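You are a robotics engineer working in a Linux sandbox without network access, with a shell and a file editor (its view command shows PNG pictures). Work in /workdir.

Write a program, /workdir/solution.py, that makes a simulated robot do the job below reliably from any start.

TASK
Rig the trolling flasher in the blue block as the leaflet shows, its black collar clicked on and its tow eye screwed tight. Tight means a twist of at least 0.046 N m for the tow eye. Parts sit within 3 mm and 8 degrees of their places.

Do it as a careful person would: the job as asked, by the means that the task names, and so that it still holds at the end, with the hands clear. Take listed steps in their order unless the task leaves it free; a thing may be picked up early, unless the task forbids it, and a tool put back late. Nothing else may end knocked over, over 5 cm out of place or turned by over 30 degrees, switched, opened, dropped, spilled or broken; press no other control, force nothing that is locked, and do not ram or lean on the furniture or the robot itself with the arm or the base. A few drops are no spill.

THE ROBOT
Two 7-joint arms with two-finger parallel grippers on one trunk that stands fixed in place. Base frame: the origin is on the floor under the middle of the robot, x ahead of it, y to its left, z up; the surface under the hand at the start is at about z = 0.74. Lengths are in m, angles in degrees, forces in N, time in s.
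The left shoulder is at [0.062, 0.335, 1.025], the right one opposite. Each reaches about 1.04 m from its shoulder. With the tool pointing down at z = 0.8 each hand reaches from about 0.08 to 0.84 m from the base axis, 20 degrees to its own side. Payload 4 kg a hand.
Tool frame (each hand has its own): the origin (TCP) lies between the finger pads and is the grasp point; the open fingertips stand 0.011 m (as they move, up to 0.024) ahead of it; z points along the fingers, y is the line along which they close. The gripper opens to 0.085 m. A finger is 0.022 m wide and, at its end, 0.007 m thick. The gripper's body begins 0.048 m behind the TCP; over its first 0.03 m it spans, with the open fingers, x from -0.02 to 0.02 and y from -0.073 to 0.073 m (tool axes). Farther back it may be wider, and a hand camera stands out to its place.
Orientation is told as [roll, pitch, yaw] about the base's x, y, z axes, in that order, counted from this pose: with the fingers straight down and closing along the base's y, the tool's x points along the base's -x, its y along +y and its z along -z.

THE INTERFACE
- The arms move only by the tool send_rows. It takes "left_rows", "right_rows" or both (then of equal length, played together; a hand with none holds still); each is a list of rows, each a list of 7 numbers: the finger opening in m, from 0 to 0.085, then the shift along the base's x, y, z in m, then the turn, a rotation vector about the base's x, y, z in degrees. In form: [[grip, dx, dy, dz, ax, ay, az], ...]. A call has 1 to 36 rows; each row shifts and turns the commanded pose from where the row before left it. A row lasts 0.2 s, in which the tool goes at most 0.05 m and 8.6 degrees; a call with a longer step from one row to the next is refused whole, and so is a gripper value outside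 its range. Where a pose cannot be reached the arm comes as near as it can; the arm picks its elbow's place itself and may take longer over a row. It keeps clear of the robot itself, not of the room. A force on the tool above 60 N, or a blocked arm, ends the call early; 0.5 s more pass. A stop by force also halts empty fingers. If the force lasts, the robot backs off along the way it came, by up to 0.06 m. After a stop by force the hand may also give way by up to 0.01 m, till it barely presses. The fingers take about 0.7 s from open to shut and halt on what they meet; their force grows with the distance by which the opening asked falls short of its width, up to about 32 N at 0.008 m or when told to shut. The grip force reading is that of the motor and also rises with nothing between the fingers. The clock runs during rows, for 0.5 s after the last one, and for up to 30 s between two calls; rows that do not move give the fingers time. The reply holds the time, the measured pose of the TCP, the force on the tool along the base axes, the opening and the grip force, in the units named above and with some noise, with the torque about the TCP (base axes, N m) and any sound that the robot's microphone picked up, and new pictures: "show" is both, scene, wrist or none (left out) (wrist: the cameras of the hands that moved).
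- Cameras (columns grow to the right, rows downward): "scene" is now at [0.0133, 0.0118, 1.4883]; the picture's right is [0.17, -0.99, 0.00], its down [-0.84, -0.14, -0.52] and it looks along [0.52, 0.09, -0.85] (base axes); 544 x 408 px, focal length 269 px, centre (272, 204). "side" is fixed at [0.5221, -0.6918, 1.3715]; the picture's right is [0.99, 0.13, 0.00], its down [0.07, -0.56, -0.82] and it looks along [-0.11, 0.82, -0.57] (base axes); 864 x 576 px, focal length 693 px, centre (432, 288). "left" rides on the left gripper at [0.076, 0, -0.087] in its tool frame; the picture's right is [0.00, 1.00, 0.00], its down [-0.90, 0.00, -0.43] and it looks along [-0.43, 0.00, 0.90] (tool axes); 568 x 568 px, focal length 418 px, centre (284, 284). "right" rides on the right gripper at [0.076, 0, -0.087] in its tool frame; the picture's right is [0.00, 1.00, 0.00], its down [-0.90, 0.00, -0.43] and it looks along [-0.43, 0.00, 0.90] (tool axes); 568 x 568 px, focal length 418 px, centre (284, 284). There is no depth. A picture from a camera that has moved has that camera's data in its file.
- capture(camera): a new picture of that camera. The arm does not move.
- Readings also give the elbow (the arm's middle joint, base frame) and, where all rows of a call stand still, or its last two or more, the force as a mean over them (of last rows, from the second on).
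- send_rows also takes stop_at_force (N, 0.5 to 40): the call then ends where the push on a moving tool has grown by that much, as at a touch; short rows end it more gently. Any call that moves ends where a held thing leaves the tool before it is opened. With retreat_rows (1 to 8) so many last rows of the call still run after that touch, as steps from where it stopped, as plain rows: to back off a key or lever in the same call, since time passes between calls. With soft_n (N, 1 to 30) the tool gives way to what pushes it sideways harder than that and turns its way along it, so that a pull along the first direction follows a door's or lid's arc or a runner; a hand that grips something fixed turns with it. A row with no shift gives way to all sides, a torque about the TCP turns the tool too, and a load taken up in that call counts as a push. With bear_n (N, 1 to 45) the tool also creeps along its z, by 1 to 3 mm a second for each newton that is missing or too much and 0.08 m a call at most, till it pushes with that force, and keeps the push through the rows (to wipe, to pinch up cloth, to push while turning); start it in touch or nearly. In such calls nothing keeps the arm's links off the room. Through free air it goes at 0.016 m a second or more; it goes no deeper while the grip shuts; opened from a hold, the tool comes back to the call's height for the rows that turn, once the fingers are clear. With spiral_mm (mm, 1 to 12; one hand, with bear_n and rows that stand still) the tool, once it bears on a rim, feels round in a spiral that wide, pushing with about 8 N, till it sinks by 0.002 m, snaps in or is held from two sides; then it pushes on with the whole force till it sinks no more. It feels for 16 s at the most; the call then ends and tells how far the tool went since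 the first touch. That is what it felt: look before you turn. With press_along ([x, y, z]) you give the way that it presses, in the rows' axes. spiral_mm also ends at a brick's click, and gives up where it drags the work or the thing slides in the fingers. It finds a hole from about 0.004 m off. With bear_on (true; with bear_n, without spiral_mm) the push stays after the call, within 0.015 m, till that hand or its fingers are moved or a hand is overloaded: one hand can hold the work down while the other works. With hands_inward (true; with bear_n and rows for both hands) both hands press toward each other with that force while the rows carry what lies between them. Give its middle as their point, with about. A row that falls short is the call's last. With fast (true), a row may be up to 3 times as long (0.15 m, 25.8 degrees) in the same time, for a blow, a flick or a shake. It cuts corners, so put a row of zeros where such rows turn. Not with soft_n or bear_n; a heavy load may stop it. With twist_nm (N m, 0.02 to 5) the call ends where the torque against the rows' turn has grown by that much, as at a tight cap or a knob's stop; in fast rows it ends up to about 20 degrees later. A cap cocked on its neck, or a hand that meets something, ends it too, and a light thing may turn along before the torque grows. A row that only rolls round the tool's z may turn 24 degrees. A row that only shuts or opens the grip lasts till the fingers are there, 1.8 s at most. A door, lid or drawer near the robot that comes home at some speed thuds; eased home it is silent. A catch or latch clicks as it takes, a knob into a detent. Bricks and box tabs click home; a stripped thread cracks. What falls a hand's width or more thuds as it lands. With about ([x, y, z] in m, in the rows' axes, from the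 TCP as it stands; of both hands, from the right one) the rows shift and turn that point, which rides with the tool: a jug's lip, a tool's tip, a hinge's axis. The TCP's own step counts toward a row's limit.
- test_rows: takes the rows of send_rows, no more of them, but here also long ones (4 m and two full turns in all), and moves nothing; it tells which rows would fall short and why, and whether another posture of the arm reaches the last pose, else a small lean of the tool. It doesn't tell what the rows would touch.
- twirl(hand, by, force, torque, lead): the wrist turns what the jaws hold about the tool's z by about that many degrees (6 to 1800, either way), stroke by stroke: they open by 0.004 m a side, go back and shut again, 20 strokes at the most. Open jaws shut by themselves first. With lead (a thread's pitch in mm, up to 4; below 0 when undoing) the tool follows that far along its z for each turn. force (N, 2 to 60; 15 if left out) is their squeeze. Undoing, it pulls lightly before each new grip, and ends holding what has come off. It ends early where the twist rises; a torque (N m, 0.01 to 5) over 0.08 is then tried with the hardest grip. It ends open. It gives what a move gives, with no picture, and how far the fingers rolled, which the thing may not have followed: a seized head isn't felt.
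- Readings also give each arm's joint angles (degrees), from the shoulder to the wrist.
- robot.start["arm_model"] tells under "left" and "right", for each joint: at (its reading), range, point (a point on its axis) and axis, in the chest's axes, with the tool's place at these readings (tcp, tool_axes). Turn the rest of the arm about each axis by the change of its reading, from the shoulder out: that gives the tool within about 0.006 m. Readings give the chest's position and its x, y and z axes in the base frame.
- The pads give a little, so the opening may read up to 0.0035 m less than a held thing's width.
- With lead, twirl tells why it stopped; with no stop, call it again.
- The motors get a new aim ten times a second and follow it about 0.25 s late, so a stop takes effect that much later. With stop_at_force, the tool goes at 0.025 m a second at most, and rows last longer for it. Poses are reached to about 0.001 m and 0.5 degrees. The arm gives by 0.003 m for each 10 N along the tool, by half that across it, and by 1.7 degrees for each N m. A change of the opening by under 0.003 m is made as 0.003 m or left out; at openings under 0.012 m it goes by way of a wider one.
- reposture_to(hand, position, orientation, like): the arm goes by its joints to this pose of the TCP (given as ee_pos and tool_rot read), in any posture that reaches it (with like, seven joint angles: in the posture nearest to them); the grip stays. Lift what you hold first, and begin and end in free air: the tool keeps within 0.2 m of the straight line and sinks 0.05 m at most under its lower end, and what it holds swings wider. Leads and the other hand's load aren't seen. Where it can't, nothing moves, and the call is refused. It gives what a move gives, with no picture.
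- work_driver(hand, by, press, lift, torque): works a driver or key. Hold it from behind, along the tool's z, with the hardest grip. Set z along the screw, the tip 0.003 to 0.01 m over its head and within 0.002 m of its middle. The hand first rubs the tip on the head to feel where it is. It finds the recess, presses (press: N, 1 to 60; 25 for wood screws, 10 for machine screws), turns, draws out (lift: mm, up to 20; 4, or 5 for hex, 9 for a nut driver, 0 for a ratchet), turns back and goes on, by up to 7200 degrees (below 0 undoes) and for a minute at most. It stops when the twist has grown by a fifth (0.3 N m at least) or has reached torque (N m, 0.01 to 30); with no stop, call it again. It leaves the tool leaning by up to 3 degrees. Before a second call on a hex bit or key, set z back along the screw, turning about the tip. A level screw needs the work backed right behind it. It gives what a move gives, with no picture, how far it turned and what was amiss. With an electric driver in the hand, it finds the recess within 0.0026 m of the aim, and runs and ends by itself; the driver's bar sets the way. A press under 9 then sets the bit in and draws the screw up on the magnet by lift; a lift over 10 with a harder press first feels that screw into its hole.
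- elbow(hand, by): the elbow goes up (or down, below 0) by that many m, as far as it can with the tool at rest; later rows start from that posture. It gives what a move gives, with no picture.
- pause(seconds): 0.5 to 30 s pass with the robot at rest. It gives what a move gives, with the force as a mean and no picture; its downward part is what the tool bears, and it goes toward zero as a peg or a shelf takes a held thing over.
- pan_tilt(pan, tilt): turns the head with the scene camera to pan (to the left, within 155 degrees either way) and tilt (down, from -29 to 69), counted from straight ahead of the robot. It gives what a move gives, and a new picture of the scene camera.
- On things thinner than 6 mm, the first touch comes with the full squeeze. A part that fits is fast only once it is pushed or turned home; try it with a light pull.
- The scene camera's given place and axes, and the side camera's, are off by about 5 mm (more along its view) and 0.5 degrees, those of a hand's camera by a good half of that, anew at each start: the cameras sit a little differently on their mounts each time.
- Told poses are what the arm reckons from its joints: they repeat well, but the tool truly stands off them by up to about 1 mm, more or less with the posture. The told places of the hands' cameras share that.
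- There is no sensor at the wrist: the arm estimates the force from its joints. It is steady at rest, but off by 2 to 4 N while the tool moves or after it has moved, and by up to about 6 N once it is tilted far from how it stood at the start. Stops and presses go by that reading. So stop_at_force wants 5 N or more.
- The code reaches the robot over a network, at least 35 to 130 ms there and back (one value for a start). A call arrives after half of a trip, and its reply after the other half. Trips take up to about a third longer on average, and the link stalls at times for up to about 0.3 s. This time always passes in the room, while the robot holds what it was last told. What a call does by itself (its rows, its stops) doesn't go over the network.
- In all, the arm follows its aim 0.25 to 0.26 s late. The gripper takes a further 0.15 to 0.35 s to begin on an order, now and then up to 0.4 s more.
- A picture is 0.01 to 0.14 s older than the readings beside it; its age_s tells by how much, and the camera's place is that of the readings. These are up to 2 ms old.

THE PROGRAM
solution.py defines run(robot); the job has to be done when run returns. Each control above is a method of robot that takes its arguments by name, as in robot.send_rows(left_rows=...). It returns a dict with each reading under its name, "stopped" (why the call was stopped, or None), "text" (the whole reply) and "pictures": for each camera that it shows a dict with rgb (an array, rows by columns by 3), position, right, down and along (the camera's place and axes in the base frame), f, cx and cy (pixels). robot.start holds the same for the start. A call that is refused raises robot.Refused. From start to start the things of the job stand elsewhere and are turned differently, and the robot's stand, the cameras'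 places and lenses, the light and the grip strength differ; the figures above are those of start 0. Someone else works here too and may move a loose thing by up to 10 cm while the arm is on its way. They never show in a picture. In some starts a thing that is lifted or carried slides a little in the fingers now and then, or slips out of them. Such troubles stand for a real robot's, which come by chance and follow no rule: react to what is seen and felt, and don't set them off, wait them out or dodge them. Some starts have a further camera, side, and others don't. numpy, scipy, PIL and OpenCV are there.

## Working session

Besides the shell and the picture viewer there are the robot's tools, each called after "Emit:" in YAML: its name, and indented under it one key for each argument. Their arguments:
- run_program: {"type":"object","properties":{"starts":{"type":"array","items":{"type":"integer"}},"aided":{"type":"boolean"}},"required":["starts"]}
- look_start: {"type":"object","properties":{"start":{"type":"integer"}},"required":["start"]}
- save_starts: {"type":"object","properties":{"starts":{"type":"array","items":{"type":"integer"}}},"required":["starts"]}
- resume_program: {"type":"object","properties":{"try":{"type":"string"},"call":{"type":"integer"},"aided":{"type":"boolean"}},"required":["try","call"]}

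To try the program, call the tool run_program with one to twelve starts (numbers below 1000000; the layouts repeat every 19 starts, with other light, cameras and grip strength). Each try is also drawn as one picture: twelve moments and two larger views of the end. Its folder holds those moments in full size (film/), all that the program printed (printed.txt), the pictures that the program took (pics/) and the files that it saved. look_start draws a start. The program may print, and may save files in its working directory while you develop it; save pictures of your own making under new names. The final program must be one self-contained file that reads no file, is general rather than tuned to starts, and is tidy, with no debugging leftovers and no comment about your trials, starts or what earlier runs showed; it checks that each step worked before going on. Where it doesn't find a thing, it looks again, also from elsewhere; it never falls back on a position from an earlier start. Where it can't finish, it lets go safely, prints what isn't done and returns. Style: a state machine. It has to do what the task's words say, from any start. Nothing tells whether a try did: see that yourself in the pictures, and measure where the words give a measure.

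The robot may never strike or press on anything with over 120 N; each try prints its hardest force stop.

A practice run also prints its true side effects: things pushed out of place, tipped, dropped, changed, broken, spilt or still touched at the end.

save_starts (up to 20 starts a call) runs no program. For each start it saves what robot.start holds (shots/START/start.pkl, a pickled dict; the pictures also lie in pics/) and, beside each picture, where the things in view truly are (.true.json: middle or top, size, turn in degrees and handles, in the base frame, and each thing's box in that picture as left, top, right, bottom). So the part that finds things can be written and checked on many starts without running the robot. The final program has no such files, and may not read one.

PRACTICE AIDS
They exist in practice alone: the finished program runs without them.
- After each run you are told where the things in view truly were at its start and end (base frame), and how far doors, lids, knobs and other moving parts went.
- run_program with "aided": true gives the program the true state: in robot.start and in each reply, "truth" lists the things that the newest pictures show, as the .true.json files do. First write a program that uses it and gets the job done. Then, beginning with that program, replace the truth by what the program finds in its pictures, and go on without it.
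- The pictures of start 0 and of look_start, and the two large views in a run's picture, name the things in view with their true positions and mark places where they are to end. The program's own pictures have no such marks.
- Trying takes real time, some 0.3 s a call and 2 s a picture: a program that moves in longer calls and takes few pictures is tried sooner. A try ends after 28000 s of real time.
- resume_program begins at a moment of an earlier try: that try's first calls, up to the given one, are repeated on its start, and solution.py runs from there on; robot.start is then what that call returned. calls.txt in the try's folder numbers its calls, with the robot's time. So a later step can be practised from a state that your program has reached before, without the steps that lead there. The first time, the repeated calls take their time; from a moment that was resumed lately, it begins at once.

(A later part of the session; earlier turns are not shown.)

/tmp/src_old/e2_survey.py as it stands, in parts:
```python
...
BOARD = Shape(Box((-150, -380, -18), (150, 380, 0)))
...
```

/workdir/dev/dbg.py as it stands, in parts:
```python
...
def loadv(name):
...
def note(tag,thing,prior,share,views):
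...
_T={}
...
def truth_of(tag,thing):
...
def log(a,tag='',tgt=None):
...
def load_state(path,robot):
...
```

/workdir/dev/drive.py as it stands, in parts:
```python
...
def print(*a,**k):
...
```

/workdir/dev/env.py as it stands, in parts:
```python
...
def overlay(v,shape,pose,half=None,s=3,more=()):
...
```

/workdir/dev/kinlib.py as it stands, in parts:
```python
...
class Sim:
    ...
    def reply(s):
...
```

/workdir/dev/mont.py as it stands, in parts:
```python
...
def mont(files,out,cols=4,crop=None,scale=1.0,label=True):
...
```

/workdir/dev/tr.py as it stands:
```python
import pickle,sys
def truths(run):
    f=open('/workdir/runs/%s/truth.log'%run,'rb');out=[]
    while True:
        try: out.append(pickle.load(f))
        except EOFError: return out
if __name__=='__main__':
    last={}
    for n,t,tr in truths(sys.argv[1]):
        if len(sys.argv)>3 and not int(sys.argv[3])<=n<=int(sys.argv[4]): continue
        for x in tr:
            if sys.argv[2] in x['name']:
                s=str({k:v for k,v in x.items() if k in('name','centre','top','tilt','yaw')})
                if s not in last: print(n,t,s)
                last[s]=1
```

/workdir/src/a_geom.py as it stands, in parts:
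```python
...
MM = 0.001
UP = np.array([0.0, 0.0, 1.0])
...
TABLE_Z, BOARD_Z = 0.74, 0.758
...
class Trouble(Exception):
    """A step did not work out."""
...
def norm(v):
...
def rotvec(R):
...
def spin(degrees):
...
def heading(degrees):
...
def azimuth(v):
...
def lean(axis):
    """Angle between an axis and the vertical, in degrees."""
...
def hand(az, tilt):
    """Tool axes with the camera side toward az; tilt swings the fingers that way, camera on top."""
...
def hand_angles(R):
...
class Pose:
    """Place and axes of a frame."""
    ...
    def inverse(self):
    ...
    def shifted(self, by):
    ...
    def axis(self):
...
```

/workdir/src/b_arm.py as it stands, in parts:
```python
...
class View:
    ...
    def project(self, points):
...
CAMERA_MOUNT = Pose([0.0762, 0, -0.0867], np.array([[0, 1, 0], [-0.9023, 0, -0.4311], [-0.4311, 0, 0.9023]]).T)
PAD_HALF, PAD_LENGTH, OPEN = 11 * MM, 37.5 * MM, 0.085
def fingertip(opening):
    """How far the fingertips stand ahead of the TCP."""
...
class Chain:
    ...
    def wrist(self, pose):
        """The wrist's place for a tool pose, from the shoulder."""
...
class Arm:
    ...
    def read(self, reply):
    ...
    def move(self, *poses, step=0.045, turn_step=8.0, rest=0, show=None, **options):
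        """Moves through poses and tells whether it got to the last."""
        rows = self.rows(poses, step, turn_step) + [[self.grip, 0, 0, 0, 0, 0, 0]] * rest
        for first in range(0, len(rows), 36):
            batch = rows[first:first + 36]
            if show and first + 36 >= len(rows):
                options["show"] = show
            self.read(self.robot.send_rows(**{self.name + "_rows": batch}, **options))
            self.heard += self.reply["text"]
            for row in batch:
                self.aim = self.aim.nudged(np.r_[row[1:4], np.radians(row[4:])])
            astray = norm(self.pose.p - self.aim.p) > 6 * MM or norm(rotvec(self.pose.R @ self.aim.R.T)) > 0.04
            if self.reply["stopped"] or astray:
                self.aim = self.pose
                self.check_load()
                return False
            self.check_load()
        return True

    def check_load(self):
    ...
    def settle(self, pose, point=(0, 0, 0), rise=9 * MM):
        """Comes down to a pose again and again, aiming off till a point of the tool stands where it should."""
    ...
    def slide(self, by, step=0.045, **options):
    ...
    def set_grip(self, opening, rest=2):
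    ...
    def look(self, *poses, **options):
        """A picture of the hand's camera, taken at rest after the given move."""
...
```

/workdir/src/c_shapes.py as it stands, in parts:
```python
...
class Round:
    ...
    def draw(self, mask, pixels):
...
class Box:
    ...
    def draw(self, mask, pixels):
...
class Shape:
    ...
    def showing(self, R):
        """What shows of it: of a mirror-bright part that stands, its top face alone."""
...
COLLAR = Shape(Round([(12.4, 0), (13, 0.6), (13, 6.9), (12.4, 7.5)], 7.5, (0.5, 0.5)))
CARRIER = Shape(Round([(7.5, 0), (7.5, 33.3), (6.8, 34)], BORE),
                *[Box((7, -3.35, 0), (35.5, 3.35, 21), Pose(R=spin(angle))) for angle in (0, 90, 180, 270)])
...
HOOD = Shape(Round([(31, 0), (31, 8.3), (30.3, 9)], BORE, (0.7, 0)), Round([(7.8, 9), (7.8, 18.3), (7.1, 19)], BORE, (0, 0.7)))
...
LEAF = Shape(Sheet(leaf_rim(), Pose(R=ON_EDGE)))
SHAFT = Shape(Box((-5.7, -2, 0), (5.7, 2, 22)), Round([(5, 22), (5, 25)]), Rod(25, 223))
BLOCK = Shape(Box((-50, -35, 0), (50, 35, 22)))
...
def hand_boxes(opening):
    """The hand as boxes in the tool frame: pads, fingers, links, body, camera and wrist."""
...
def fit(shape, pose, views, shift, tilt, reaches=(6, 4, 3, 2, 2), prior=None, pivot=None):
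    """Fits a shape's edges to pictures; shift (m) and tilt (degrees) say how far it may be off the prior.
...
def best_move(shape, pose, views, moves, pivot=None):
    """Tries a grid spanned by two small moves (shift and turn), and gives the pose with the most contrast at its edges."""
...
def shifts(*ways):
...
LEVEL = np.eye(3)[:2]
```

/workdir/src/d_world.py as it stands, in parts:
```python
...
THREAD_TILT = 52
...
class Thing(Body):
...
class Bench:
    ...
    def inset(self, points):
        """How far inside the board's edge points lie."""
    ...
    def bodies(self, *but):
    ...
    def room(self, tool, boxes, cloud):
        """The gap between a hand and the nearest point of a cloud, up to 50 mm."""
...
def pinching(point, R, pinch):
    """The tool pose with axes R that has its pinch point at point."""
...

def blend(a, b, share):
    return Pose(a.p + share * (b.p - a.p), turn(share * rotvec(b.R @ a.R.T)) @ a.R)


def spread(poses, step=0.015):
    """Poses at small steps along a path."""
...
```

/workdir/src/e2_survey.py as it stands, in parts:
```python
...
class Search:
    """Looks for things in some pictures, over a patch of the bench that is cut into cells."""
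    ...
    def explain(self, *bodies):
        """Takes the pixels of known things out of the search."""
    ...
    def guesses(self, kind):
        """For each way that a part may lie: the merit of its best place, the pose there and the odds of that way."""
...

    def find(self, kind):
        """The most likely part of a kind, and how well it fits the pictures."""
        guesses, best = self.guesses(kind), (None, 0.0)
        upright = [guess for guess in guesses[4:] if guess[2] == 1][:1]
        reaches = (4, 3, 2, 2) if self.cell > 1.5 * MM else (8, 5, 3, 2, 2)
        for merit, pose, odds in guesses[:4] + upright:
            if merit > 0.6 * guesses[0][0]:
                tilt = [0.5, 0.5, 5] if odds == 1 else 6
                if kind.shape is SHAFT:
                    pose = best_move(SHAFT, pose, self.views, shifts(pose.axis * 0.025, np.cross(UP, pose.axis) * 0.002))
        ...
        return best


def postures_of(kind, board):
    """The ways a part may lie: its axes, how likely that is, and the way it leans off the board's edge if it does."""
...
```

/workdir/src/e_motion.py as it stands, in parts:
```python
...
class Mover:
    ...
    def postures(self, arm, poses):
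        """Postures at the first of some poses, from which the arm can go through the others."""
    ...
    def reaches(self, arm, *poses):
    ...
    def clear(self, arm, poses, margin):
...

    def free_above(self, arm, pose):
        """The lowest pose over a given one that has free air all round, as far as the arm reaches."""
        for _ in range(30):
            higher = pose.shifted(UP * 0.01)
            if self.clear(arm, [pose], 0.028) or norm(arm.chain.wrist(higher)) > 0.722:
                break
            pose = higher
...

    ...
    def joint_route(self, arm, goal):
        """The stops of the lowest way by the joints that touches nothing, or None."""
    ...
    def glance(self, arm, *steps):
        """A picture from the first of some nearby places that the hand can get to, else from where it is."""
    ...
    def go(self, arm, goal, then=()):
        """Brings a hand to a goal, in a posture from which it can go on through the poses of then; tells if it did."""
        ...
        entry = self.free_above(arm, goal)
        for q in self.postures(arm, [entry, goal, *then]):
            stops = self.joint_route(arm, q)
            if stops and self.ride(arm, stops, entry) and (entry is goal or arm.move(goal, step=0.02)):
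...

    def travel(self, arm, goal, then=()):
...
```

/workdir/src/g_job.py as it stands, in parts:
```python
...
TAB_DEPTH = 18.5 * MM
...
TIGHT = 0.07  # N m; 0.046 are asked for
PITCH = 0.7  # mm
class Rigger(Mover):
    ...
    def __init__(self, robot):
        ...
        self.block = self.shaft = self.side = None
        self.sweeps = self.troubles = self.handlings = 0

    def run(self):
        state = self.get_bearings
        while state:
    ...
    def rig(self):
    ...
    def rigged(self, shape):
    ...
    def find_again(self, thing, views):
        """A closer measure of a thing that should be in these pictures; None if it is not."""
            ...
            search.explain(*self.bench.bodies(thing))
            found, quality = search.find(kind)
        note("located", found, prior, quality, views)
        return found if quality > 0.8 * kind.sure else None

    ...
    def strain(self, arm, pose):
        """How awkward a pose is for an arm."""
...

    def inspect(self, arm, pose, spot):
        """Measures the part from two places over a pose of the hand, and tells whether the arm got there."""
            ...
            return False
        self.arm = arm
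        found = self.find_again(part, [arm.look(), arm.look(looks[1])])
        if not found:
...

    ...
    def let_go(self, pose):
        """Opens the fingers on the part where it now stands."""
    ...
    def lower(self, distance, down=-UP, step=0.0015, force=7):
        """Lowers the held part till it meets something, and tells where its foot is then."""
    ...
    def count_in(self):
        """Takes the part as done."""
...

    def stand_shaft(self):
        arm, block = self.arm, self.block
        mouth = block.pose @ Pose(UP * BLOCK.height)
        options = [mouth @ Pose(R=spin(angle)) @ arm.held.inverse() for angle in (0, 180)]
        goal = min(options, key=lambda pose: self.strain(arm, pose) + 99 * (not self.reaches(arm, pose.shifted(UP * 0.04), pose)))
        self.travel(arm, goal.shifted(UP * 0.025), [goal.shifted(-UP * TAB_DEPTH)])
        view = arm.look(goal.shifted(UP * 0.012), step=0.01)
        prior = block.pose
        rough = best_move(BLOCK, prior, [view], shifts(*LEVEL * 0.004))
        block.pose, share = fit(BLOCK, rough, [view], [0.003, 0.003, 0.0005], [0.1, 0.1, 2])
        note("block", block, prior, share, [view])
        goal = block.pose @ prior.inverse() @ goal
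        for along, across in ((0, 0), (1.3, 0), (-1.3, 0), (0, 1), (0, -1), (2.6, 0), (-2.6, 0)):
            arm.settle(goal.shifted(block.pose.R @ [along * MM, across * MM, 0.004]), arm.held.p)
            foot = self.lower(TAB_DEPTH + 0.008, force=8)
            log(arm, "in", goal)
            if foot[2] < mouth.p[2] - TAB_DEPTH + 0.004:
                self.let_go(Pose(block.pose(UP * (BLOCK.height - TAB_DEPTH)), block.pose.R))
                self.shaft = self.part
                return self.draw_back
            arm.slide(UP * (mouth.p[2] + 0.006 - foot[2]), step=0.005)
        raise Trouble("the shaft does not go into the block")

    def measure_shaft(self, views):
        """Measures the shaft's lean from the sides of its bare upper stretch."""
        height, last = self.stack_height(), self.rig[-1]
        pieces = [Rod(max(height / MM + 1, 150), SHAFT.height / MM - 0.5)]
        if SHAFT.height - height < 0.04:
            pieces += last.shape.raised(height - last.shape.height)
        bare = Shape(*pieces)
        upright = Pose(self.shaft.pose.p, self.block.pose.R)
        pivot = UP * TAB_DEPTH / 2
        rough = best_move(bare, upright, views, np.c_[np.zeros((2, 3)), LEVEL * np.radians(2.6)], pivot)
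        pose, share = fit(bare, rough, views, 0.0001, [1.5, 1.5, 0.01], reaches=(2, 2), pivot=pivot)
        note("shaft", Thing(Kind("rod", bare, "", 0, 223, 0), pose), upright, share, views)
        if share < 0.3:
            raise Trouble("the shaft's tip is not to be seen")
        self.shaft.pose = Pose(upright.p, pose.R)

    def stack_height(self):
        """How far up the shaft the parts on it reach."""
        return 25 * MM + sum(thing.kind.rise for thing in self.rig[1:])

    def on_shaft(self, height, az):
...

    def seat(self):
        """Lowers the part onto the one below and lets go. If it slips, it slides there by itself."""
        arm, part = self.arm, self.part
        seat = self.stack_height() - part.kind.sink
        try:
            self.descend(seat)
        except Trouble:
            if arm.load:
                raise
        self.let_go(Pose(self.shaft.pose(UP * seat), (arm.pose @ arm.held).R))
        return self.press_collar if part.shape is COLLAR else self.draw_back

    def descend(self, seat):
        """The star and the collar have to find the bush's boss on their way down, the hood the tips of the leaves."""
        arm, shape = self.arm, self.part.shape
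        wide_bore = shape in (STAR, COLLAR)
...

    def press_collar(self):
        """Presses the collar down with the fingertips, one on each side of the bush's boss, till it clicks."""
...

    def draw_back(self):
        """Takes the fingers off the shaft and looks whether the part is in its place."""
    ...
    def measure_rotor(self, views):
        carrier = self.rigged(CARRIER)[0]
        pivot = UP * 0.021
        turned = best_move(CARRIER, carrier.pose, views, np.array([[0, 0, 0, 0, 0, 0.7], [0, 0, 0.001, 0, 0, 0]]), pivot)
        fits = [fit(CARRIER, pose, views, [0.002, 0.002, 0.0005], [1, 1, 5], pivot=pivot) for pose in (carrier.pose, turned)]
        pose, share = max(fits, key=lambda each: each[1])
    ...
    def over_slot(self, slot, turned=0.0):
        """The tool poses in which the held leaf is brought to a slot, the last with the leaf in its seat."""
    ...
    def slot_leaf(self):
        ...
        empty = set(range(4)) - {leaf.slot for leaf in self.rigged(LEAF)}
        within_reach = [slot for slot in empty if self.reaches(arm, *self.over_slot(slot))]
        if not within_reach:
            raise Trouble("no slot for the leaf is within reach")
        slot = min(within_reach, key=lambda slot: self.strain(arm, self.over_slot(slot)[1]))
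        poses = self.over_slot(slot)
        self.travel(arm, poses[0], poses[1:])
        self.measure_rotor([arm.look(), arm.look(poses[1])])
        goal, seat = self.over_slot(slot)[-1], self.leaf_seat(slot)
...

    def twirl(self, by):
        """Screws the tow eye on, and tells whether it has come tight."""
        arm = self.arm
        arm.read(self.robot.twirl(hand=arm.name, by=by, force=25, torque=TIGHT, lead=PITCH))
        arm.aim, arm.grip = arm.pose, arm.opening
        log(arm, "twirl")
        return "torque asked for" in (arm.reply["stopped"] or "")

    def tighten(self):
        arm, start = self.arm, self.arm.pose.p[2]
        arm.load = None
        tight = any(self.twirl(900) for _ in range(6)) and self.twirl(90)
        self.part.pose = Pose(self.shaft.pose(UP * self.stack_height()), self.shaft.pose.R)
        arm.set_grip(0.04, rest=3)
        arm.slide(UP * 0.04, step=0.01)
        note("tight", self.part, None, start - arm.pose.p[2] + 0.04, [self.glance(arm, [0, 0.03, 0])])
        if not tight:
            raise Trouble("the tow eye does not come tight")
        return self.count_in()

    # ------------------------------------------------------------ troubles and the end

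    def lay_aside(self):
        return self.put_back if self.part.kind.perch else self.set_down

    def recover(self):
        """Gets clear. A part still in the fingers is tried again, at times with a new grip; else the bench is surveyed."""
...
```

```bash
cd /workdir
python3 - <<'E'
import re
def sub(f,a,b):
    s=open(f).read();assert s.count(a)==1,(f,a,s.count(a));open(f,'w').write(s.replace(a,b))
B='src/b_arm.py';G='src/g_job.py';M='src/e_motion.py'
sub(B,'''            if self.reply["stopped"] or astray:
                self.aim = self.pose
                self.check_load()
                return False
            self.check_load()
        return True
''','''            if self.reply["stopped"] or astray or "bear_n" in options:
                self.aim = self.pose
                self.check_load()
                return False
            self.check_load()
        return True

    def press(self, force, way, *poses, rest=4):
        """Pushes along a way, also while it turns slowly through poses."""
        self.move(*poses, turn_step=0.7, rest=rest, bear_n=force, press_along=list(map(float, way)))

    def take_stock(self):
        """Reads anew where the arm is, after a call that was broken off."""
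        self.read(self.robot.pause(seconds=0.5))
        self.aim = self.pose
''')
s=open(G).read()
a=s.index('    def stand_shaft(self):');b=s.index('    def measure_shaft(self, views):')
s=s[:a]+'''    def stand_shaft(self):
        """Puts the shaft's tab into the block's slot."""
        arm, block = self.arm, self.block
        options = [block.pose @ Pose(UP * BLOCK.height, spin(angle)) @ arm.held.inverse() for angle in (0, 180)]
        for goal in sorted(options, key=lambda pose: self.strain(arm, pose)):
            looks = [goal.shifted(UP * 0.025 + way * goal.R[:, 1]) for way in (0.045, -0.045)]
            if self.go(arm, looks[0], [looks[1], goal.shifted(-UP * TAB_DEPTH)]):
                break
        else:
            return self.lay_aside()
        views, prior = [arm.look(), arm.look(looks[1])], block.pose
        rough = best_move(BLOCK, prior, views, shifts(*LEVEL * 0.005))
        block.pose, share = fit(BLOCK, rough, views, [0.003, 0.003, 0.0002], [0.01, 0.01, 2])
        note("block", block, prior, share, views)
        goal, mouth = block.pose @ prior.inverse() @ goal, block.pose.p[2] + BLOCK.height
        arm.move(goal.shifted(UP * 0.015), step=0.02)
        for along, across in ((0, 0), (1.5, 0), (-1.5, 0), (0, 1.2), (0, -1.2), (3, 0), (-3, 0), (0, 2.4), (0, -2.4)):
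            arm.settle(goal.shifted(block.pose.R @ [along * MM, across * MM, 0.004]), arm.held.p)
            depth = self.work_tab_in(mouth)
            if depth > TAB_DEPTH - 0.003:
                self.let_go(Pose(block.pose(UP * (BLOCK.height - TAB_DEPTH)), block.pose.R))
                self.shaft = self.part
                return self.draw_back
            arm.slide(UP * (depth + 0.006), step=0.005)
        raise Trouble("the shaft does not go into the block")

    def work_tab_in(self, mouth):
        """Lowers the tab; where it sticks in the slot, twists it to and fro under a push. Tells how deep it has got."""
        arm = self.arm
        depth, twist = mouth - self.lower(TAB_DEPTH + 0.008, force=8)[2], 0
        log(arm, "in %.1f" % (depth / MM))
        for angle in (0, 2, -2, 4, -4, 7, -7, 0):
            if not 0.5 * MM < depth < TAB_DEPTH - 0.003:
                break
            foot = arm.pose(arm.held.p)
            arm.press(12 if depth < 0.005 else 20, -UP, swung(arm.aim, foot, angle - twist))
            depth, twist = mouth - arm.pose(arm.held.p)[2], angle
            log(arm, "twisted %d: %.1f" % (angle, depth / MM))
        if depth > TAB_DEPTH - 0.003:
            arm.press(15, -UP)
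            log(arm, "home %.1f" % ((mouth - arm.pose(arm.held.p)[2]) / MM))
        return depth

'''+s[b:]
a=s.index('    def seat(self):');b=s.index('    def descend(self, seat):')
s=s[:a]+'''    def seat(self):
        """Lowers the part onto the one below and lets go. If it slips, it slides there by itself."""
        arm, part = self.arm, self.part
        seat = self.stack_height() - part.kind.sink
        try:
            self.descend(seat)
            if part.shape is COLLAR:
                self.push_till_click()
        except Trouble:
            if arm.load:
                raise
        self.let_go(Pose(self.shaft.pose(UP * seat), (arm.pose @ arm.held).R))
        return self.press_collar if part.shape is COLLAR and not self.clicked else self.draw_back

'''+s[b:]
a=s.index('    def press_collar(self):');b=s.index('    def draw_back(self):')
s=s[:a]+'''    def push_till_click(self):
        arm = self.arm
        for force in (18, 30, 45):
            arm.heard = ""
            try:
                arm.press(force, -self.shaft.pose.axis, rest=8)
            finally:
                self.clicked = "snap" in arm.heard or "click" in arm.heard
            log(arm, "pushed %d" % force)
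            if self.clicked:
                return

    def press_collar(self):
        """Presses the collar down with the fingertips, one on each side of the bush's boss, till it clicks."""
        arm, gap = self.arm, 0.017
        corner = np.array([-PAD_HALF, 0, fingertip(gap)])
        arm.slide(UP * 0.018, step=0.008)
        arm.grip = gap
        for back in (1.0, 3.0, -1.0):
            pose = pinching(self.part.pose(UP * COLLAR.height) - back * MM * heading(self.side), hand(self.side, THREAD_TILT), corner)
            arm.move(pose.shifted(UP * 0.02), step=0.01)
            arm.settle(pose.shifted(UP * 0.012), corner, rise=6 * MM)
            arm.slide(-UP * 0.015, step=0.0012, stop_at_force=8)
            log(arm, "touch", pose)
            self.push_till_click()
            arm.slide(UP * 0.012, step=0.005)
            if self.clicked:
                break
        return self.draw_back

'''+s[b:]
a=s.index('    def twirl(self, by):');b=s.index('    # ------------------------------------------------------------ troubles')
s=s[:a]+'''    def twirl(self, by):
        """Screws the tow eye on, and tells whether it has come tight."""
        arm = self.arm
        try:
            arm.read(self.robot.twirl(hand=arm.name, by=by, force=25, torque=TIGHT, lead=PITCH))
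        except self.robot.Refused:
            arm.take_stock()
        arm.aim, arm.grip = arm.pose, arm.opening
        log(arm, "twirl")
        if arm.opening < 0.008:
            raise Trouble("the tow eye has come off the shaft")
        return "torque asked for" in (arm.reply["stopped"] or "")

    def tighten(self):
        arm, start = self.arm, self.arm.pose.p[2]
        arm.load = None
        tight = any(self.twirl(240) for _ in range(20)) and self.twirl(60)
        self.part.pose = Pose(self.shaft.pose(UP * (SHAFT.height - 0.007)), self.shaft.pose.R)
        arm.set_grip(0.04, rest=3)
        arm.slide(UP * 0.04, step=0.01)
        note("tight", self.part, None, start - arm.pose.p[2] + 0.04, [self.glance(arm, [0, 0.03, 0])])
        if not tight:
            raise Trouble("the tow eye does not come tight")
        return self.count_in()

'''+s[b:]
open(G,'w').write(s)
sub(G,'''self.handlings = 0

    def run''','''self.handlings = 0
        self.clicked = False

    def run''')
sub('src/d_world.py','''def blend(a, b, share):''','''def swung(pose, point, degrees):
    """A pose turned about the vertical through a point."""
    return Pose(point, spin(degrees)) @ Pose(-point) @ pose


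def blend(a, b, share):''')
# inspect: only clear looks
s=open(G).read()
a=s.index('    def inspect(self, arm, pose, spot):');b=s.index('        self.arm = arm\n        found')
s=s[:a]+'''    def looks_over(self, pose, lowest):
        """An opening, and two poses over a pose of the hand, in which it touches nothing and its camera sees the part."""
        cloud, narrow = self.bench.cloud(), min(OPEN, 2 * self.part.shape.radius + 0.02)
        for rise, (opening, first, second) in itertools.product(
                lowest + np.arange(0, 0.1, 0.02), ((OPEN, 0.028, -0.02), (narrow, 0.04, 0), (narrow, -0.04, 0), (narrow, 0, 0))):
            looks = [pose.shifted(UP * (rise + z) + side * pose.R[:, 1]) for z, side in ((0.03, first), (0.01, second))]
            path, boxes = spread([*looks, pose.shifted(UP * (rise + 0.01))]), hand_boxes(opening)
            if all(self.bench.room(each, boxes, cloud) > 0.005 for each in path):
                return opening, looks
        return OPEN, None

    def inspect(self, arm, pose, spot):
        """Measures the part from two places over a pose of the hand, and tells whether the arm got there."""
        part = self.part
        arm.grip, looks = self.looks_over(pose, max(0.02, part.cloud[:, 2].max() - spot[2] + 0.012))
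        if looks and arm.grip < arm.opening - 0.005:
            arm.move(rest=3)
        if not (looks and self.go(arm, looks[0], [looks[1], pose])):
            return False
'''+s[b:]
open(G,'w').write(s)
sub(M,'''        for q in self.postures(arm, [entry, goal, *then]):
''','''        if not self.clear(arm, spread([entry, goal]), 0.002):
            return False
        for q in self.postures(arm, [entry, goal, *then]):
''')
sub(G,'''        pivot = UP * 0.021
        turned = best_move(CARRIER, carrier.pose, views,''','''        pivot, prior = UP * 0.021, self.on_axis(carrier)
        turned = best_move(CARRIER, prior, views,''')
sub(G,'''[1, 1, 5], pivot=pivot) for pose in (carrier.pose, turned)]''','''[0.5, 0.5, 5], pivot=pivot) for pose in (prior, turned)]''')
sub(G,'''    def stack_height(self):
        """How far up the shaft the parts on it reach."""
        return 25 * MM + sum(thing.kind.rise for thing in self.rig[1:])
''','''    def stack_height(self, count=None):
        """How far up the shaft the parts on it reach, or the first of them."""
        return 25 * MM + sum(thing.kind.rise for thing in self.rig[1:count])

    def on_axis(self, thing):
        """Where a rigged thing sits if the shaft stands plumb."""
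        height = self.stack_height(self.rig.index(thing)) - thing.kind.sink
        return Pose(self.shaft.pose.p + UP * height, spin(thing.pose.yaw))
''')
sub(G,'''        within_reach = [slot for slot in empty if self.reaches(arm, *self.over_slot(slot))]
        if not within_reach:
            raise Trouble("no slot for the leaf is within reach")
        slot = min(within_reach, key=lambda slot: self.strain(arm, self.over_slot(slot)[1]))
        poses = self.over_slot(slot)
        self.travel(arm, poses[0], poses[1:])
''','''        for slot in sorted(empty, key=lambda slot: self.strain(arm, self.over_slot(slot)[1])):
            poses = self.over_slot(slot)
            if self.go(arm, poses[0], poses[1:]):
                break
        else:
            raise Trouble("no slot for the leaf is within reach")
''')
E
cat > /tmp/t30.py <<'E'
exec(open('/workdir/dev/env.py').read())
class R: pass
job,st=load_state('/workdir/runs/019_start30/ck_0369.st',R())
arm=job.arm;print(arm.joints,arm.aim.p)
for slot in range(4):
    poses=job.over_slot(slot);e=job.free_above(arm,poses[0])
    print(slot,[l.slot for l in job.rigged(LEAF)],hand_angles(poses[0].R),round(job.strain(arm,poses[1]),1),job.reaches(arm,*poses),e.p,[(np.round(q),bool(job.joint_route(arm,q))) for q in job.postures(arm,[e,*poses])])
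E
python3 /tmp/t30.py
```

```text
[ 0.5 39.3 -0.3 78.8 -0.2 69.9  2.4] [ 0.5605 -0.3212  0.8954]
0 [3] (np.float64(179.52123695316027), np.float64(-7.523698632029444)) 1.5 True [ 0.4897 -0.1086  1.0811] [(array([ 30.,  19.,   0.,  77.,   5.,  78., 149.]), True), (array([ 44.,  19.,  20.,  78.,  -3.,  78., 155.]), True), (array([ 17.,  20., -20.,  77.,  12.,  79., 143.]), True), (array([ 59.,  22.,  45.,  78., -13.,  79., 164.]), True), (array([  2.,  25., -45.,  76.,  23.,  81., 134.]), True)]
1 [3] (np.float64(-90.48847397832463), np.float64(-7.341110453878634)) 0.8 True [ 0.5482 -0.1272  1.0907] [(array([  18.,   29.,    0.,   60.,   -7.,   89., -109.]), True), (array([  29.,   29.,   20.,   61.,  -17.,   91., -102.]), True), (array([   8.,   30.,  -20.,   60.,    3.,   89., -116.]), True), (array([ 41.,  32.,  45.,  61., -30.,  94., -93.]), True), (array([  -3.,   35.,  -45.,   59.,   18.,   90., -125.]), True)]
2 [3] (np.float64(-0.47875910844106784), np.float64(-8.844502681898629)) 0.4 True [ 0.5667 -0.0686  1.0896] []
3 [3] (np.float64(89.51153104688024), np.float64(-9.026416934495227)) 0.0 True [ 0.5082 -0.0501  1.08  ] [(array([36., 36.,  0., 51.,  7., 99., 54.]), True), (array([45., 36., 20., 51., -4., 99., 61.]), True), (array([ 27.,  37., -20.,  50.,  18., 101.,  48.]), True), (array([ 55.,  39.,  45.,  52., -18., 101.,  71.]), True), (array([ 19.,  41., -45.,  50.,  33., 105.,  39.]), True)]
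```

```bash
cd /workdir; python3 - <<'E'
def sub(f,a,b):
    s=open(f).read();assert s.count(a)==1,(f,a,s.count(a));open(f,'w').write(s.replace(a,b))
M='src/e_motion.py'
sub(M,'''    def free_above(self, arm, pose):
        """The lowest pose over a given one that has free air all round, as far as the arm reaches."""
        for _ in range(30):
            higher = pose.shifted(UP * 0.01)
            if self.clear(arm, [pose], 0.028) or norm(arm.chain.wrist(higher)) > 0.722:
''','''    def free_above(self, arm, pose):
        """The lowest pose over a given one that has free air all round, as far as the arm reaches."""
        for _ in range(30):
            higher = pose.shifted(UP * 0.01)
            if self.clear(arm, [pose], 0.028) or norm(arm.chain.wrist(higher)) > 0.715:
''')
E
cat > dev/tclose.py <<'E'
"""replays the close looks of a run through find_again"""
exec(open('/workdir/dev/env.py').read())
import re,time
from tr import truths
class R: pass
run,starts,pat=sys.argv[1],sys.argv[2].split(','),sys.argv[3] if len(sys.argv)>3 else ''
say=lambda *a:None;keep=lambda *a:None
def note(tag,thing,prior,share,views): last[0]=share
last=[0];tot=bad=0;T0=time.time()
for s in starts:
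    d='/workdir/runs/%s_start%s'%(run,s);ck=None;TR=truths(d.split('/')[-1]);L=open(d+'/log.txt').read().splitlines();memo={}
    for i,l in enumerate(L):
        if l.startswith('== ck'): ck=int(l.split()[2])
        m=re.match(r'#(\d+) located (.*?) (\[|NOTHING)',l)
        if not m or not re.search(pat,m[2]): continue
        fs=sorted(glob.glob(d+'/v%s?_located*.png'%m[1]))
        job,_=load_state(d+'/ck_%04d.st'%ck,R());part=job.part;views=[loadv(f) for f in fs]
        nxt=[int(x.split()[2]) for x in L[i:] if x.startswith('== ck')][0]
        _T['truth']=[t for n,_,t in TR if n<=nxt][-1]
        part.views=[]
        f=job.find_again(part,views);tot+=1
        tt=truth_of('x',f) if f else 'NONE'
        mm=re.search(r'err \[(.*?)\] tilt (\d+)',tt);flag=f is None
        if mm:
            e=np.array(mm[1].split(),float);tl=float(mm[2]);le=lean(f.pose.axis)
            if f.kind.reversible: tl,le=min(tl,180-tl),min(le,180-le)
            flag=norm(e[:2])>2.5 or abs(e[2])>3 or abs(tl-le)>8
        if flag or pat: bad+=flag;print(s,m[1],m[2],f and 'lean %.0f yaw %.0f'%(lean(f.pose.axis),f.pose.yaw),'q %.2f'%last[0],tt,'| was',re.search(r'lean \S+ yaw \S+',l)[0] if 'lean' in l else '')
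print(tot,bad,'%.1f s each'%((time.time()-T0)/tot))
E
python3 dev/show.py 19:26 '04[6-8]*' -c 6 -s 250 -z 1.6; python3 dev/tclose.py 019 26 bush | head -8
```

```text
26 043 star bush lean 121 yaw 60 q 0.75 TRUE err [-1.  -0.2  0.7] tilt 121 yaw 142.0 | was lean 121.3 yaw 60.2
26 046 star bush lean 0 yaw -0 q 0.47 TRUE err [ 6.   4.6 -0.7] tilt 121 yaw 115.0 | was lean 0.0 yaw -0.0
26 047 star bush lean 121 yaw 36 q 0.83 TRUE err [-0.5 -0.5 -0.2] tilt 121 yaw 115.0 | was lean 120.9 yaw 35.9
26 048 star bush lean 0 yaw -0 q 0.45 TRUE err [-0.1  0.2 -1.2] tilt 121 yaw 115.0 | was lean 0.2 yaw -0.0
26 049 star bush lean 121 yaw 36 q 0.83 TRUE err [-0.3 -0.4 -0.2] tilt 121 yaw 115.0 | was lean 120.5 yaw 35.7
26 050 star bush lean 0 yaw 0 q 0.49 TRUE err [ 6.5  3.7 -0.7] tilt 121 yaw 115.0 | was lean 0.0 yaw 0.2
26 051 star bush lean 121 yaw 36 q 0.83 TRUE err [-0.4 -0.6 -0.1] tilt 121 yaw 115.0 | was lean 120.6 yaw 36.5
26 052 star bush lean 0 yaw 0 q 0.46 TRUE err [ 6.4  3.5 -0.4] tilt 121 yaw 115.0 | was lean 0.0 yaw 0.0
```

View /tmp/m.png

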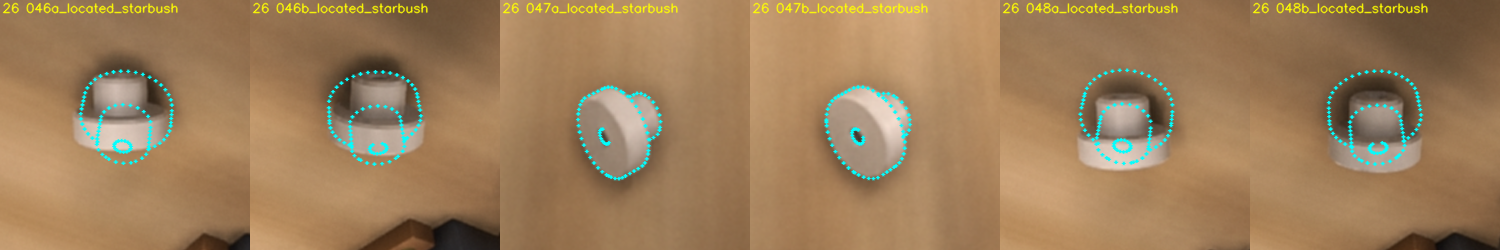

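```bash
cd /workdir; cat > /tmp/t26.py <<'E'
exec(open('/workdir/dev/env.py').read())
import time
class R: pass
d='/workdir/runs/019_start26/'
job,st=load_state(d+'ck_0181.st',R());views=[loadv(f) for f in sorted(glob.glob(d+'v046*.png'))];th=job.part
t=time.time();s=Search(job.bench,views,th.middle,th.shape.radius+.02,MM);s.explain(*job.bench.bodies(th));print(time.time()-t)
g=s.guesses(th.kind);print(time.time()-t,th.pose.yaw)
for m,p,o in g[:12]:
    t=time.time();q,sh=fit(th.shape,p,s.views,[.002,.002,.001],6,(8,5,3,2,2));print('%.2f'%m,'%.0f %.0f'%(lean(p.axis),azimuth(p.axis)),p(th.shape.middle),'%.2f %.2fs'%(sh,time.time()-t))
m=s.maps[0];c=views[0].project(th.middle).astype(int);cr=lambda a:cv2.resize(a[c[1]-70:c[1]+70,c[0]-70:c[0]+70],(280,280))
mont([cr(views[0].rgb)]+[np.dstack([(cr(m[k])*255).astype(np.uint8)]*3) for k in('white','grey','foreign','table')],'/tmp/m.png',5)
E
python3 /tmp/t26.py
```

```text
0.11924624443054199
0.32353639602661133 32.17563579134937
0.65 0 0 [ 0.356  -0.1073  0.767 ] 0.33 0.02s
0.67 121 120 [ 0.3525 -0.1078  0.7682] 0.30 0.03s
0.66 121 -15 [ 0.357  -0.1108  0.7682] 0.37 0.02s
0.66 121 -30 [ 0.355  -0.1108  0.7682] 0.35 0.02s
0.65 121 0 [ 0.357  -0.1093  0.7682] 0.37 0.02s
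0.65 121 75 [ 0.355  -0.1063  0.7682] 0.31 0.02s
0.65 121 -60 [ 0.3545 -0.1108  0.7682] 0.32 0.03s
0.64 121 105 [ 0.352  -0.1058  0.7682] 0.27 0.02s
0.64 121 -105 [ 0.355  -0.1088  0.7682] 0.29 0.02s
0.64 121 -45 [ 0.352  -0.1128  0.7682] 0.39 0.02s
0.64 121 60 [ 0.355  -0.1068  0.7682] 0.37 0.02s
0.63 121 -135 [ 0.3505 -0.1118  0.7682] 0.74 0.02s
```

View /tmp/m.png

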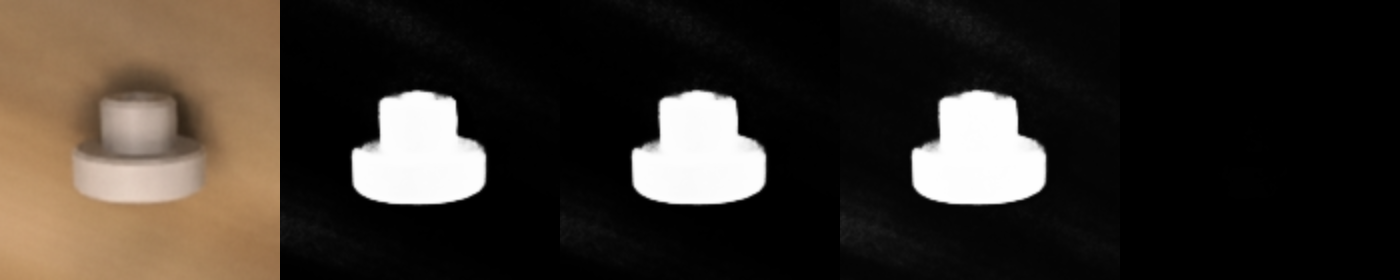

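```bash
cd /workdir; cat dev/tsurvey.py; python3 - <<'E'
def sub(f,a,b):
    s=open(f).read();assert s.count(a)==1,(f,a,s.count(a));open(f,'w').write(s.replace(a,b))
S='src/e2_survey.py'
s=open(S).read()
a=s.index('    def find(self, kind):');b=s.index('def postures_of')
s=s[:a]+'''    def agreement(self, kind, pose):
        """How well a part's outline encloses its colour, with bare ground round it."""
        shape, sums = kind.shape.showing(pose.R), np.full((2, 2), 1e-6)
        for view, maps in zip(self.views, self.maps):
            uv = view.project(pose(shape.corners))
            gap = int(min(2.5 * MM * view.f / norm(pose.p - view.camera.p), 10)) + 2
            low, high = (np.clip(corner, 0, view.size).astype(int) for corner in (uv.min(0) - gap, uv.max(0) + gap + 1))
            if np.all(high > low):
                crop, blank = np.s_[low[1]:high[1], low[0]:high[0]], np.zeros((high - low)[::-1], np.uint8)
                inside, free = shape.draw(view, pose, blank.copy(), low), view.covered[crop] == 0
                if pose(shape.corners)[:, 2].min() < BOARD_Z - 0.008 and self.bench.inset(pose(shape.middle)) < 0:
                    free &= BOARD.draw(view, self.bench.board, blank, low) == 0
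                away = cv2.distanceTransform(1 - inside, cv2.DIST_L2, 3)
                for k, (zone, likely) in enumerate(((away == 0, maps[kind.colour][crop]),
                                                    ((away > 1) & (away <= gap), 1 - maps["foreign"][crop] ** 2))):
                    sums[k] += likely[zone & free].sum(), (zone & free).sum()
        return np.prod(sums[:, 0] / (sums[:, 1] + 3))

    def rate(self, kind, pose, odds):
        """Fits a guess to the pictures; gives how well it then agrees with them, and its pose."""
        tilt = [0.01, 0.01, 5] if abs(pose.axis[2]) > 0.999 or kind.perch else 6
        if kind.shape is SHAFT:
            pose = best_move(SHAFT, pose, self.views, shifts(pose.axis * 0.025, np.cross(UP, pose.axis) * 0.002))
        reaches = (4, 3, 2, 2) if self.cell > 1.5 * MM else (9, 6, 4, 2, 2)
        pose, share = fit(kind.shape.showing(pose.R), pose, self.views, [0.002, 0.002, 0.001], tilt, reaches)
        return odds * np.sqrt(share * self.agreement(kind, pose)), pose

    def find(self, kind, known=()):
        """The most likely part of a kind, which may still be at a known pose; and how well it fits the pictures."""
        guesses = self.guesses(kind)
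        count = 8 if self.cell > 1.5 * MM else 60
        tries = [(pose, odds) for k, (merit, pose, odds) in enumerate(guesses)
                 if merit > 0.6 * guesses[0][0] and (k < count or odds == 1 and k < 3 * count)]
        rated = [self.rate(kind, *each) for each in tries + [(pose, 0.95) for pose in known]]
        quality, pose = max(rated, key=lambda each: each[0], default=(0.0, None))
        return pose and Thing(kind, pose), quality


'''+s[b:]
open(S,'w').write(s)
sub('src/g_job.py','found, quality = search.find(kind)\n        note("located"','found, quality = search.find(kind, [prior])\n        note("located"')
E
(python3 dev/tclose.py 019 19,20,21,22,23,24 > /tmp/c1.txt 2>&1 &  python3 dev/tclose.py 019 25,26,27,28,29,30 > /tmp/c2.txt 2>&1; wait); cat /tmp/c1.txt /tmp/c2.txt | cut -c1-150
```

```text
exec(open('/workdir/dev/env.py').read())
import time
class R:
    def __init__(s,N): s.start=pickle.load(open('/workdir/shots/%d/start.pkl'%N,'rb'))
for N in map(int,sys.argv[1:]):
    t0=time.time();B,V,names,T,sc=survey_data(N);TT,S=true_things(T)
    job=Rigger(R(N));job.bench=Bench(B);out=[]
    def note(tag,th,prior,q,views):
        k=th.kind.name;tr=[t for t in TT if t.kind.name==k];e='';out.append(q)
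        if tr: t=min(tr,key=lambda t:norm(t.middle-th.middle));e='%s tilt %d'%(np.round((th.middle-t.middle)/MM,1),t.tilt)
        bad=q<.45 or (tr and (norm(th.middle-t.middle)>.0035 or abs(min(lean(th.pose.axis),180-lean(th.pose.axis))-min(t.tilt,180-t.tilt))>8 or k=='shaft' and th.pose.axis[1]>0))
        if bad: print('%-13s q %.2f'%(k,q),np.round(th.middle,3),'lean %.0f yaw %.0f'%(lean(th.pose.axis),th.pose.yaw),e)
    ok=job.find_things(V);b=job.bench
    job.robot=Counted.__new__(Counted);_P(open('/workdir/dev/bench%d.st'%N,'wb')).dump(b)
    fp=''
    if os.environ.get('FP'):
        s=Search(b,V,b.board([0.06,0,0]),np.array([.3,.56]),2*MM);s.explain(*b.bodies());s.explain_room()
        fp=' '.join('%.2f'%s.find(k)[1] for k in list(KINDS.values())[2:])
    print('==',N,ok,round(time.time()-t0),' '.join('%.2f'%q for q in out),'|',fp,flush=True)
19 135 core tube lean 90 yaw -92 q 0.45 TRUE err [14.6 59.4 -9.5] tilt 114 yaw 94.0 | was lean 92.0 yaw -13.9
19 156 core tube lean 92 yaw 129 q 0.58 TRUE err [-2.7 -2.3 -7.8] tilt 114 yaw 94.0 | was lean 79.9 yaw 147.5
19 197 core tube lean 99 yaw -173 q 0.55 TRUE err [-2.4 -1.3 -5.4] tilt 114 yaw 94.0 | was lean 87.5 yaw 3.7
19 218 core tube lean 91 yaw 102 q 0.68 TRUE err [-3.3 -2.3 -7.2] tilt 114 yaw 94.0 | was lean 96.0 yaw 154.9
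19 239 core tube lean 104 yaw -177 q 0.54 TRUE err [-1.9 -1.5 -4.3] tilt 114 yaw 94.0 | was lean 90.1 yaw -37.6
20 082 disc star None q 0.25 NONE | was lean 0.3 yaw 35.6
20 097 disc star None q 0.25 NONE | was lean 0.8 yaw 37.6
20 126 disc star lean 2 yaw 38 q 0.46 TRUE err [-2.  -2.5 10.6] tilt 0 yaw -52.0 | was lean 1.5 yaw 38.0
20 155 disc star None q 0.27 NONE | was lean 0.1 yaw 35.0
20 170 disc star None q 0.25 NONE | was lean 0.1 yaw 41.2
20 185 disc star None q 0.27 NONE | was lean 0.8 yaw 37.2
93 11 0.6 s each
25 127 disc star lean 1 yaw -0 q 0.73 TRUE err [-0.3  1.2 -3.2] tilt 0 yaw -90.0 | was lean 0.7 yaw -0.1
25 198 leaf hood lean 0 yaw 6 q 0.55 TRUE err [-0.9  2.5 -1.6] tilt 0 yaw -2.0 | was lean 9.8 yaw -0.5
25 204 leaf hood lean 6 yaw -4 q 0.50 TRUE err [-0.4  3.3  4. ] tilt 0 yaw -2.0 | was lean 7.2 yaw -1.9
25 210 leaf hood lean 0 yaw -4 q 0.56 TRUE err [ 0.3  2.5 -2. ] tilt 0 yaw -2.0 | was lean 0.4 yaw 0.3
25 226 nose cone lean 0 yaw 0 q 0.61 TRUE err [ 0.1  2.7 -1.1] tilt 0 yaw -90.0 | was lean 0.0 yaw 0.1
27 191 leaf lean 1 yaw 94 q 0.39 TRUE err [-16.4  -2.1  42.9] tilt 90 yaw -3.0 | was lean 0.9 yaw 94.1
27 200 leaf lean 3 yaw 90 q 0.54 TRUE err [-18.1  -0.8  42.7] tilt 90 yaw -3.0 | was lean 3.1 yaw 89.8
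27 209 leaf lean 1 yaw 88 q 0.50 TRUE err [-16.1 -15.8  43. ] tilt 90 yaw -3.0 | was lean 0.6 yaw 87.7
27 218 leaf lean 1 yaw 90 q 0.35 TRUE err [-9.9 -5.6 43.1] tilt 90 yaw -3.0 | was lean 0.7 yaw 89.9
27 235 leaf lean 0 yaw 95 q 0.39 TRUE err [-15.9  -2.4  42.6] tilt 90 yaw -3.0 | was lean 0.3 yaw 94.8
27 244 leaf lean 1 yaw 87 q 0.37 TRUE err [ -9.3 -10.   42.8] tilt 90 yaw -3.0 | was lean 1.5 yaw 86.5
28 123 leaf lean 1 yaw 87 q 0.47 TRUE err [ 10.6 -11.8   0.5] tilt 1 yaw 0.0 | was lean 0.5 yaw 87.3
29 035 green bead lean 0 yaw -0 q 0.74 TRUE err [ 0.4  2.5 -0.4] tilt 0 yaw -171.0 | was lean 0.1 yaw -0.2
29 043 star bush lean 0 yaw 2 q 0.77 TRUE err [-0.8  2.6 -0.2] tilt 0 yaw 96.0 | was lean 0.3 yaw 2.4
29 062 disc star lean 1 yaw 0 q 0.67 TRUE err [ 1.2  1.6 -3.3] tilt 0 yaw -90.0 | was lean 1.2 yaw 0.1
29 091 disc star lean 1 yaw 0 q 0.66 TRUE err [ 0.9  1.4 -4.3] tilt 0 yaw -90.0 | was lean 0.7 yaw 0.3
29 125 disc star lean 0 yaw -0 q 0.67 TRUE err [ 1.2  1.3 -3.8] tilt 0 yaw -90.0 | was lean 0.2 yaw -0.0
29 209 leaf lean 1 yaw 89 q 0.27 TRUE err [  6.2 -52.5 -79.9] tilt 2 yaw -178.0 | was lean 0.6 yaw 89.3
190 18 0.7 s each
```

```bash
cd /workdir; grep -h mount runs/019_start*/log.txt | awk '{printf "%s%s ",$3,$2}'; echo; python3 dev/show.py 19:25 '198*' '204*' '226*' -c 6 -s 260 -z 1.2;  python3 - <<'E'
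exec(open('/workdir/dev/env.py').read())
class R: pass
for s in range(19,31):
    f=sorted(glob.glob('/workdir/runs/019_start%d/ck_*.st'%s))[0];job,_=load_state(f,R())
    print(s,*[(np.round((a.mount.p-CAMERA_MOUNT.p)/MM,1),np.round(np.degrees(rotvec(a.mount.R@CAMERA_MOUNT.R.T)),2)) for a in job.arms])
E
```

```text
r0.99 l1.00 r1.00 l1.00 r1.00 l0.96 r0.99 l1.00 r0.98 l0.99 r0.99 l1.00 r0.99 l0.94 r0.99 l0.94 r0.96 l0.99 r0.98 l0.97 r0.98 l0.97 r0.98 l1.00 
19 (array([ 1.5, -0.2, -2.4]), array([-0.06,  0.13, -0.1 ])) (array([-0.4, -0.5,  1.3]), array([-0.14, -0.47,  0.16]))
20 (array([ 2. , -0.6, -1.9]), array([-0.02,  0.3 ,  0.02])) (array([-1.7, -1.7,  0.7]), array([0.22, 0.03, 0.1 ]))
21 (array([ 4.9, -1.4, -6.1]), array([0.16, 0.26, 0.11])) (array([1.1, 1.8, 5. ]), array([ 0.  , -0.15, -0.24]))
22 (array([-3. , -2.5,  0.8]), array([0.02, 0.16, 0.28])) (array([ 0.5,  1.6, -2.7]), array([-0.18,  0.15, -0.1 ]))
23 (array([ 2.5, -2.3, -0.4]), array([0.02, 0.05, 0.1 ])) (array([-3.3,  1.7,  0.3]), array([-0.07,  0.05, -0.21]))
24 (array([ 2.5,  2.2, -0.5]), array([ 0.13, -0.04, -0.15])) (array([ 0.7, -0.4,  0.8]), array([-0.16,  0.26,  0.32]))
25 (array([ 1.6,  3.6, -2.6]), array([ 0.21,  0.07, -0.08])) (array([-1.7,  1. , -1. ]), array([ 0.16, -0.06,  0.09]))
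26 (array([-2. ,  2.9,  0.7]), array([-0.33,  0.08, -0.22])) (array([ 0.4, -2. , -0.6]), array([-0.07,  0.17, -0.01]))
27 (array([2.6, 0.1, 2.4]), array([0.09, 0.17, 0.19])) (array([ 0.6,  0.2, -0.3]), array([-0.09,  0.31,  0.1 ]))
28 (array([-0.1, -1. , -6.1]), array([-0.08, -0.08,  0.3 ])) (array([-2.2, -1.8,  3.4]), array([-0.19,  0.12,  0.13]))
29 (array([-0.4, -2.8,  0.8]), array([0.21, 0.13, 0.03])) (array([ 2.7,  2.8, -1.6]), array([-0.26,  0.19,  0.15]))
30 (array([ 0.1,  1.5, -4. ]), array([ 0.14,  0.12, -0.23])) (array([-1.1,  2.3,  2.8]), array([-0.16, -0.31,  0.26]))
```

View /tmp/m.png

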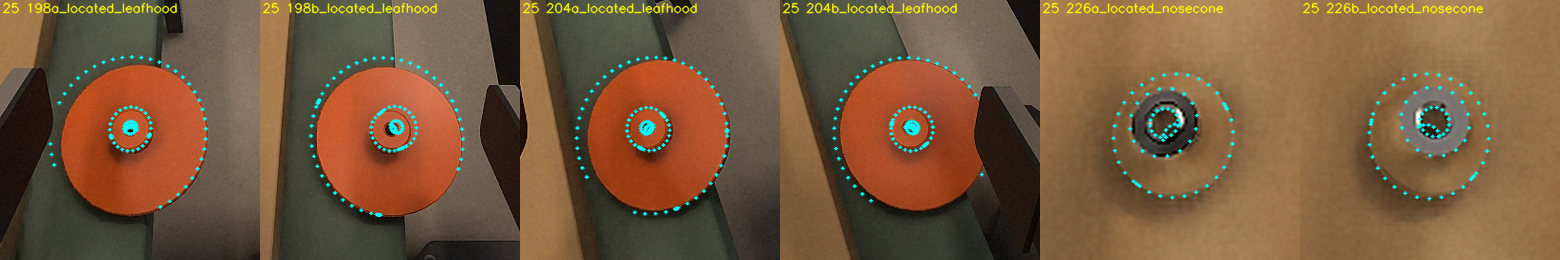

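```bash
cd /workdir; cat > /tmp/t25.py <<'E'
exec(open('/workdir/dev/env.py').read())
class R: pass
d='/workdir/runs/019_start25/';L=open(d+'log.txt').read().splitlines()
i=[k for k,l in enumerate(L) if l.startswith('#204')][0];ck=[int(l.split()[2]) for l in L[:i] if l.startswith('== ck')][-1]
job,st=load_state(d+'ck_%04d.st'%ck,R());views=[loadv(f) for f in sorted(glob.glob(d+'v204*.png'))];th=job.part
s=Search(job.bench,views,th.middle,th.shape.radius+.02,MM);s.explain(*job.bench.bodies(th));ims=[]
for m,p,o in s.guesses(th.kind)[:5]:
    q,P=s.rate(th.kind,p,o);print('%.2f'%m,'%.0f %.0f'%(lean(p.axis),lean(P.axis)),p(th.shape.middle),P(th.shape.middle),'%.2f %.2f'%(q,s.agreement(th.kind,P)))
    if o==1: ims+=[overlay(v,HOOD,x,s=350) for x in (p,P) for v in s.views]
mont(ims,'/tmp/m.png',4)
E
python3 /tmp/t25.py; python3 dev/tr.py 019_start25 hood | head -3
```

```text
0.73 0 0 [ 0.2504 -0.2797  0.7495] [ 0.2507 -0.28    0.7487] 0.38 0.49
0.71 15 6 [ 0.2479 -0.2772  0.7571] [ 0.2466 -0.2787  0.753 ] 0.50 0.56
0.67 25 20 [ 0.2459 -0.2777  0.7617] [ 0.2455 -0.2783  0.7608] 0.45 0.51
0.66 35 32 [ 0.2423 -0.2732  0.7656] [ 0.2416 -0.2739  0.7645] 0.42 0.53
0.57 90 89 [ 0.2624 -0.2792  0.7709] [ 0.2624 -0.279   0.7711] 0.28 0.32
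3 16.0 {'name': 'leaf hood', 'centre': [0.275, -0.277, 0.763], 'yaw': 1.0, 'tilt': 29}
118 385.6 {'name': 'leaf hood', 'centre': [0.241, -0.28, 0.749], 'yaw': -2.0, 'tilt': 0}
581 1524.3 {'name': 'leaf hood', 'centre': [0.247, -0.282, 0.749], 'yaw': -2.0, 'tilt': 0}
```

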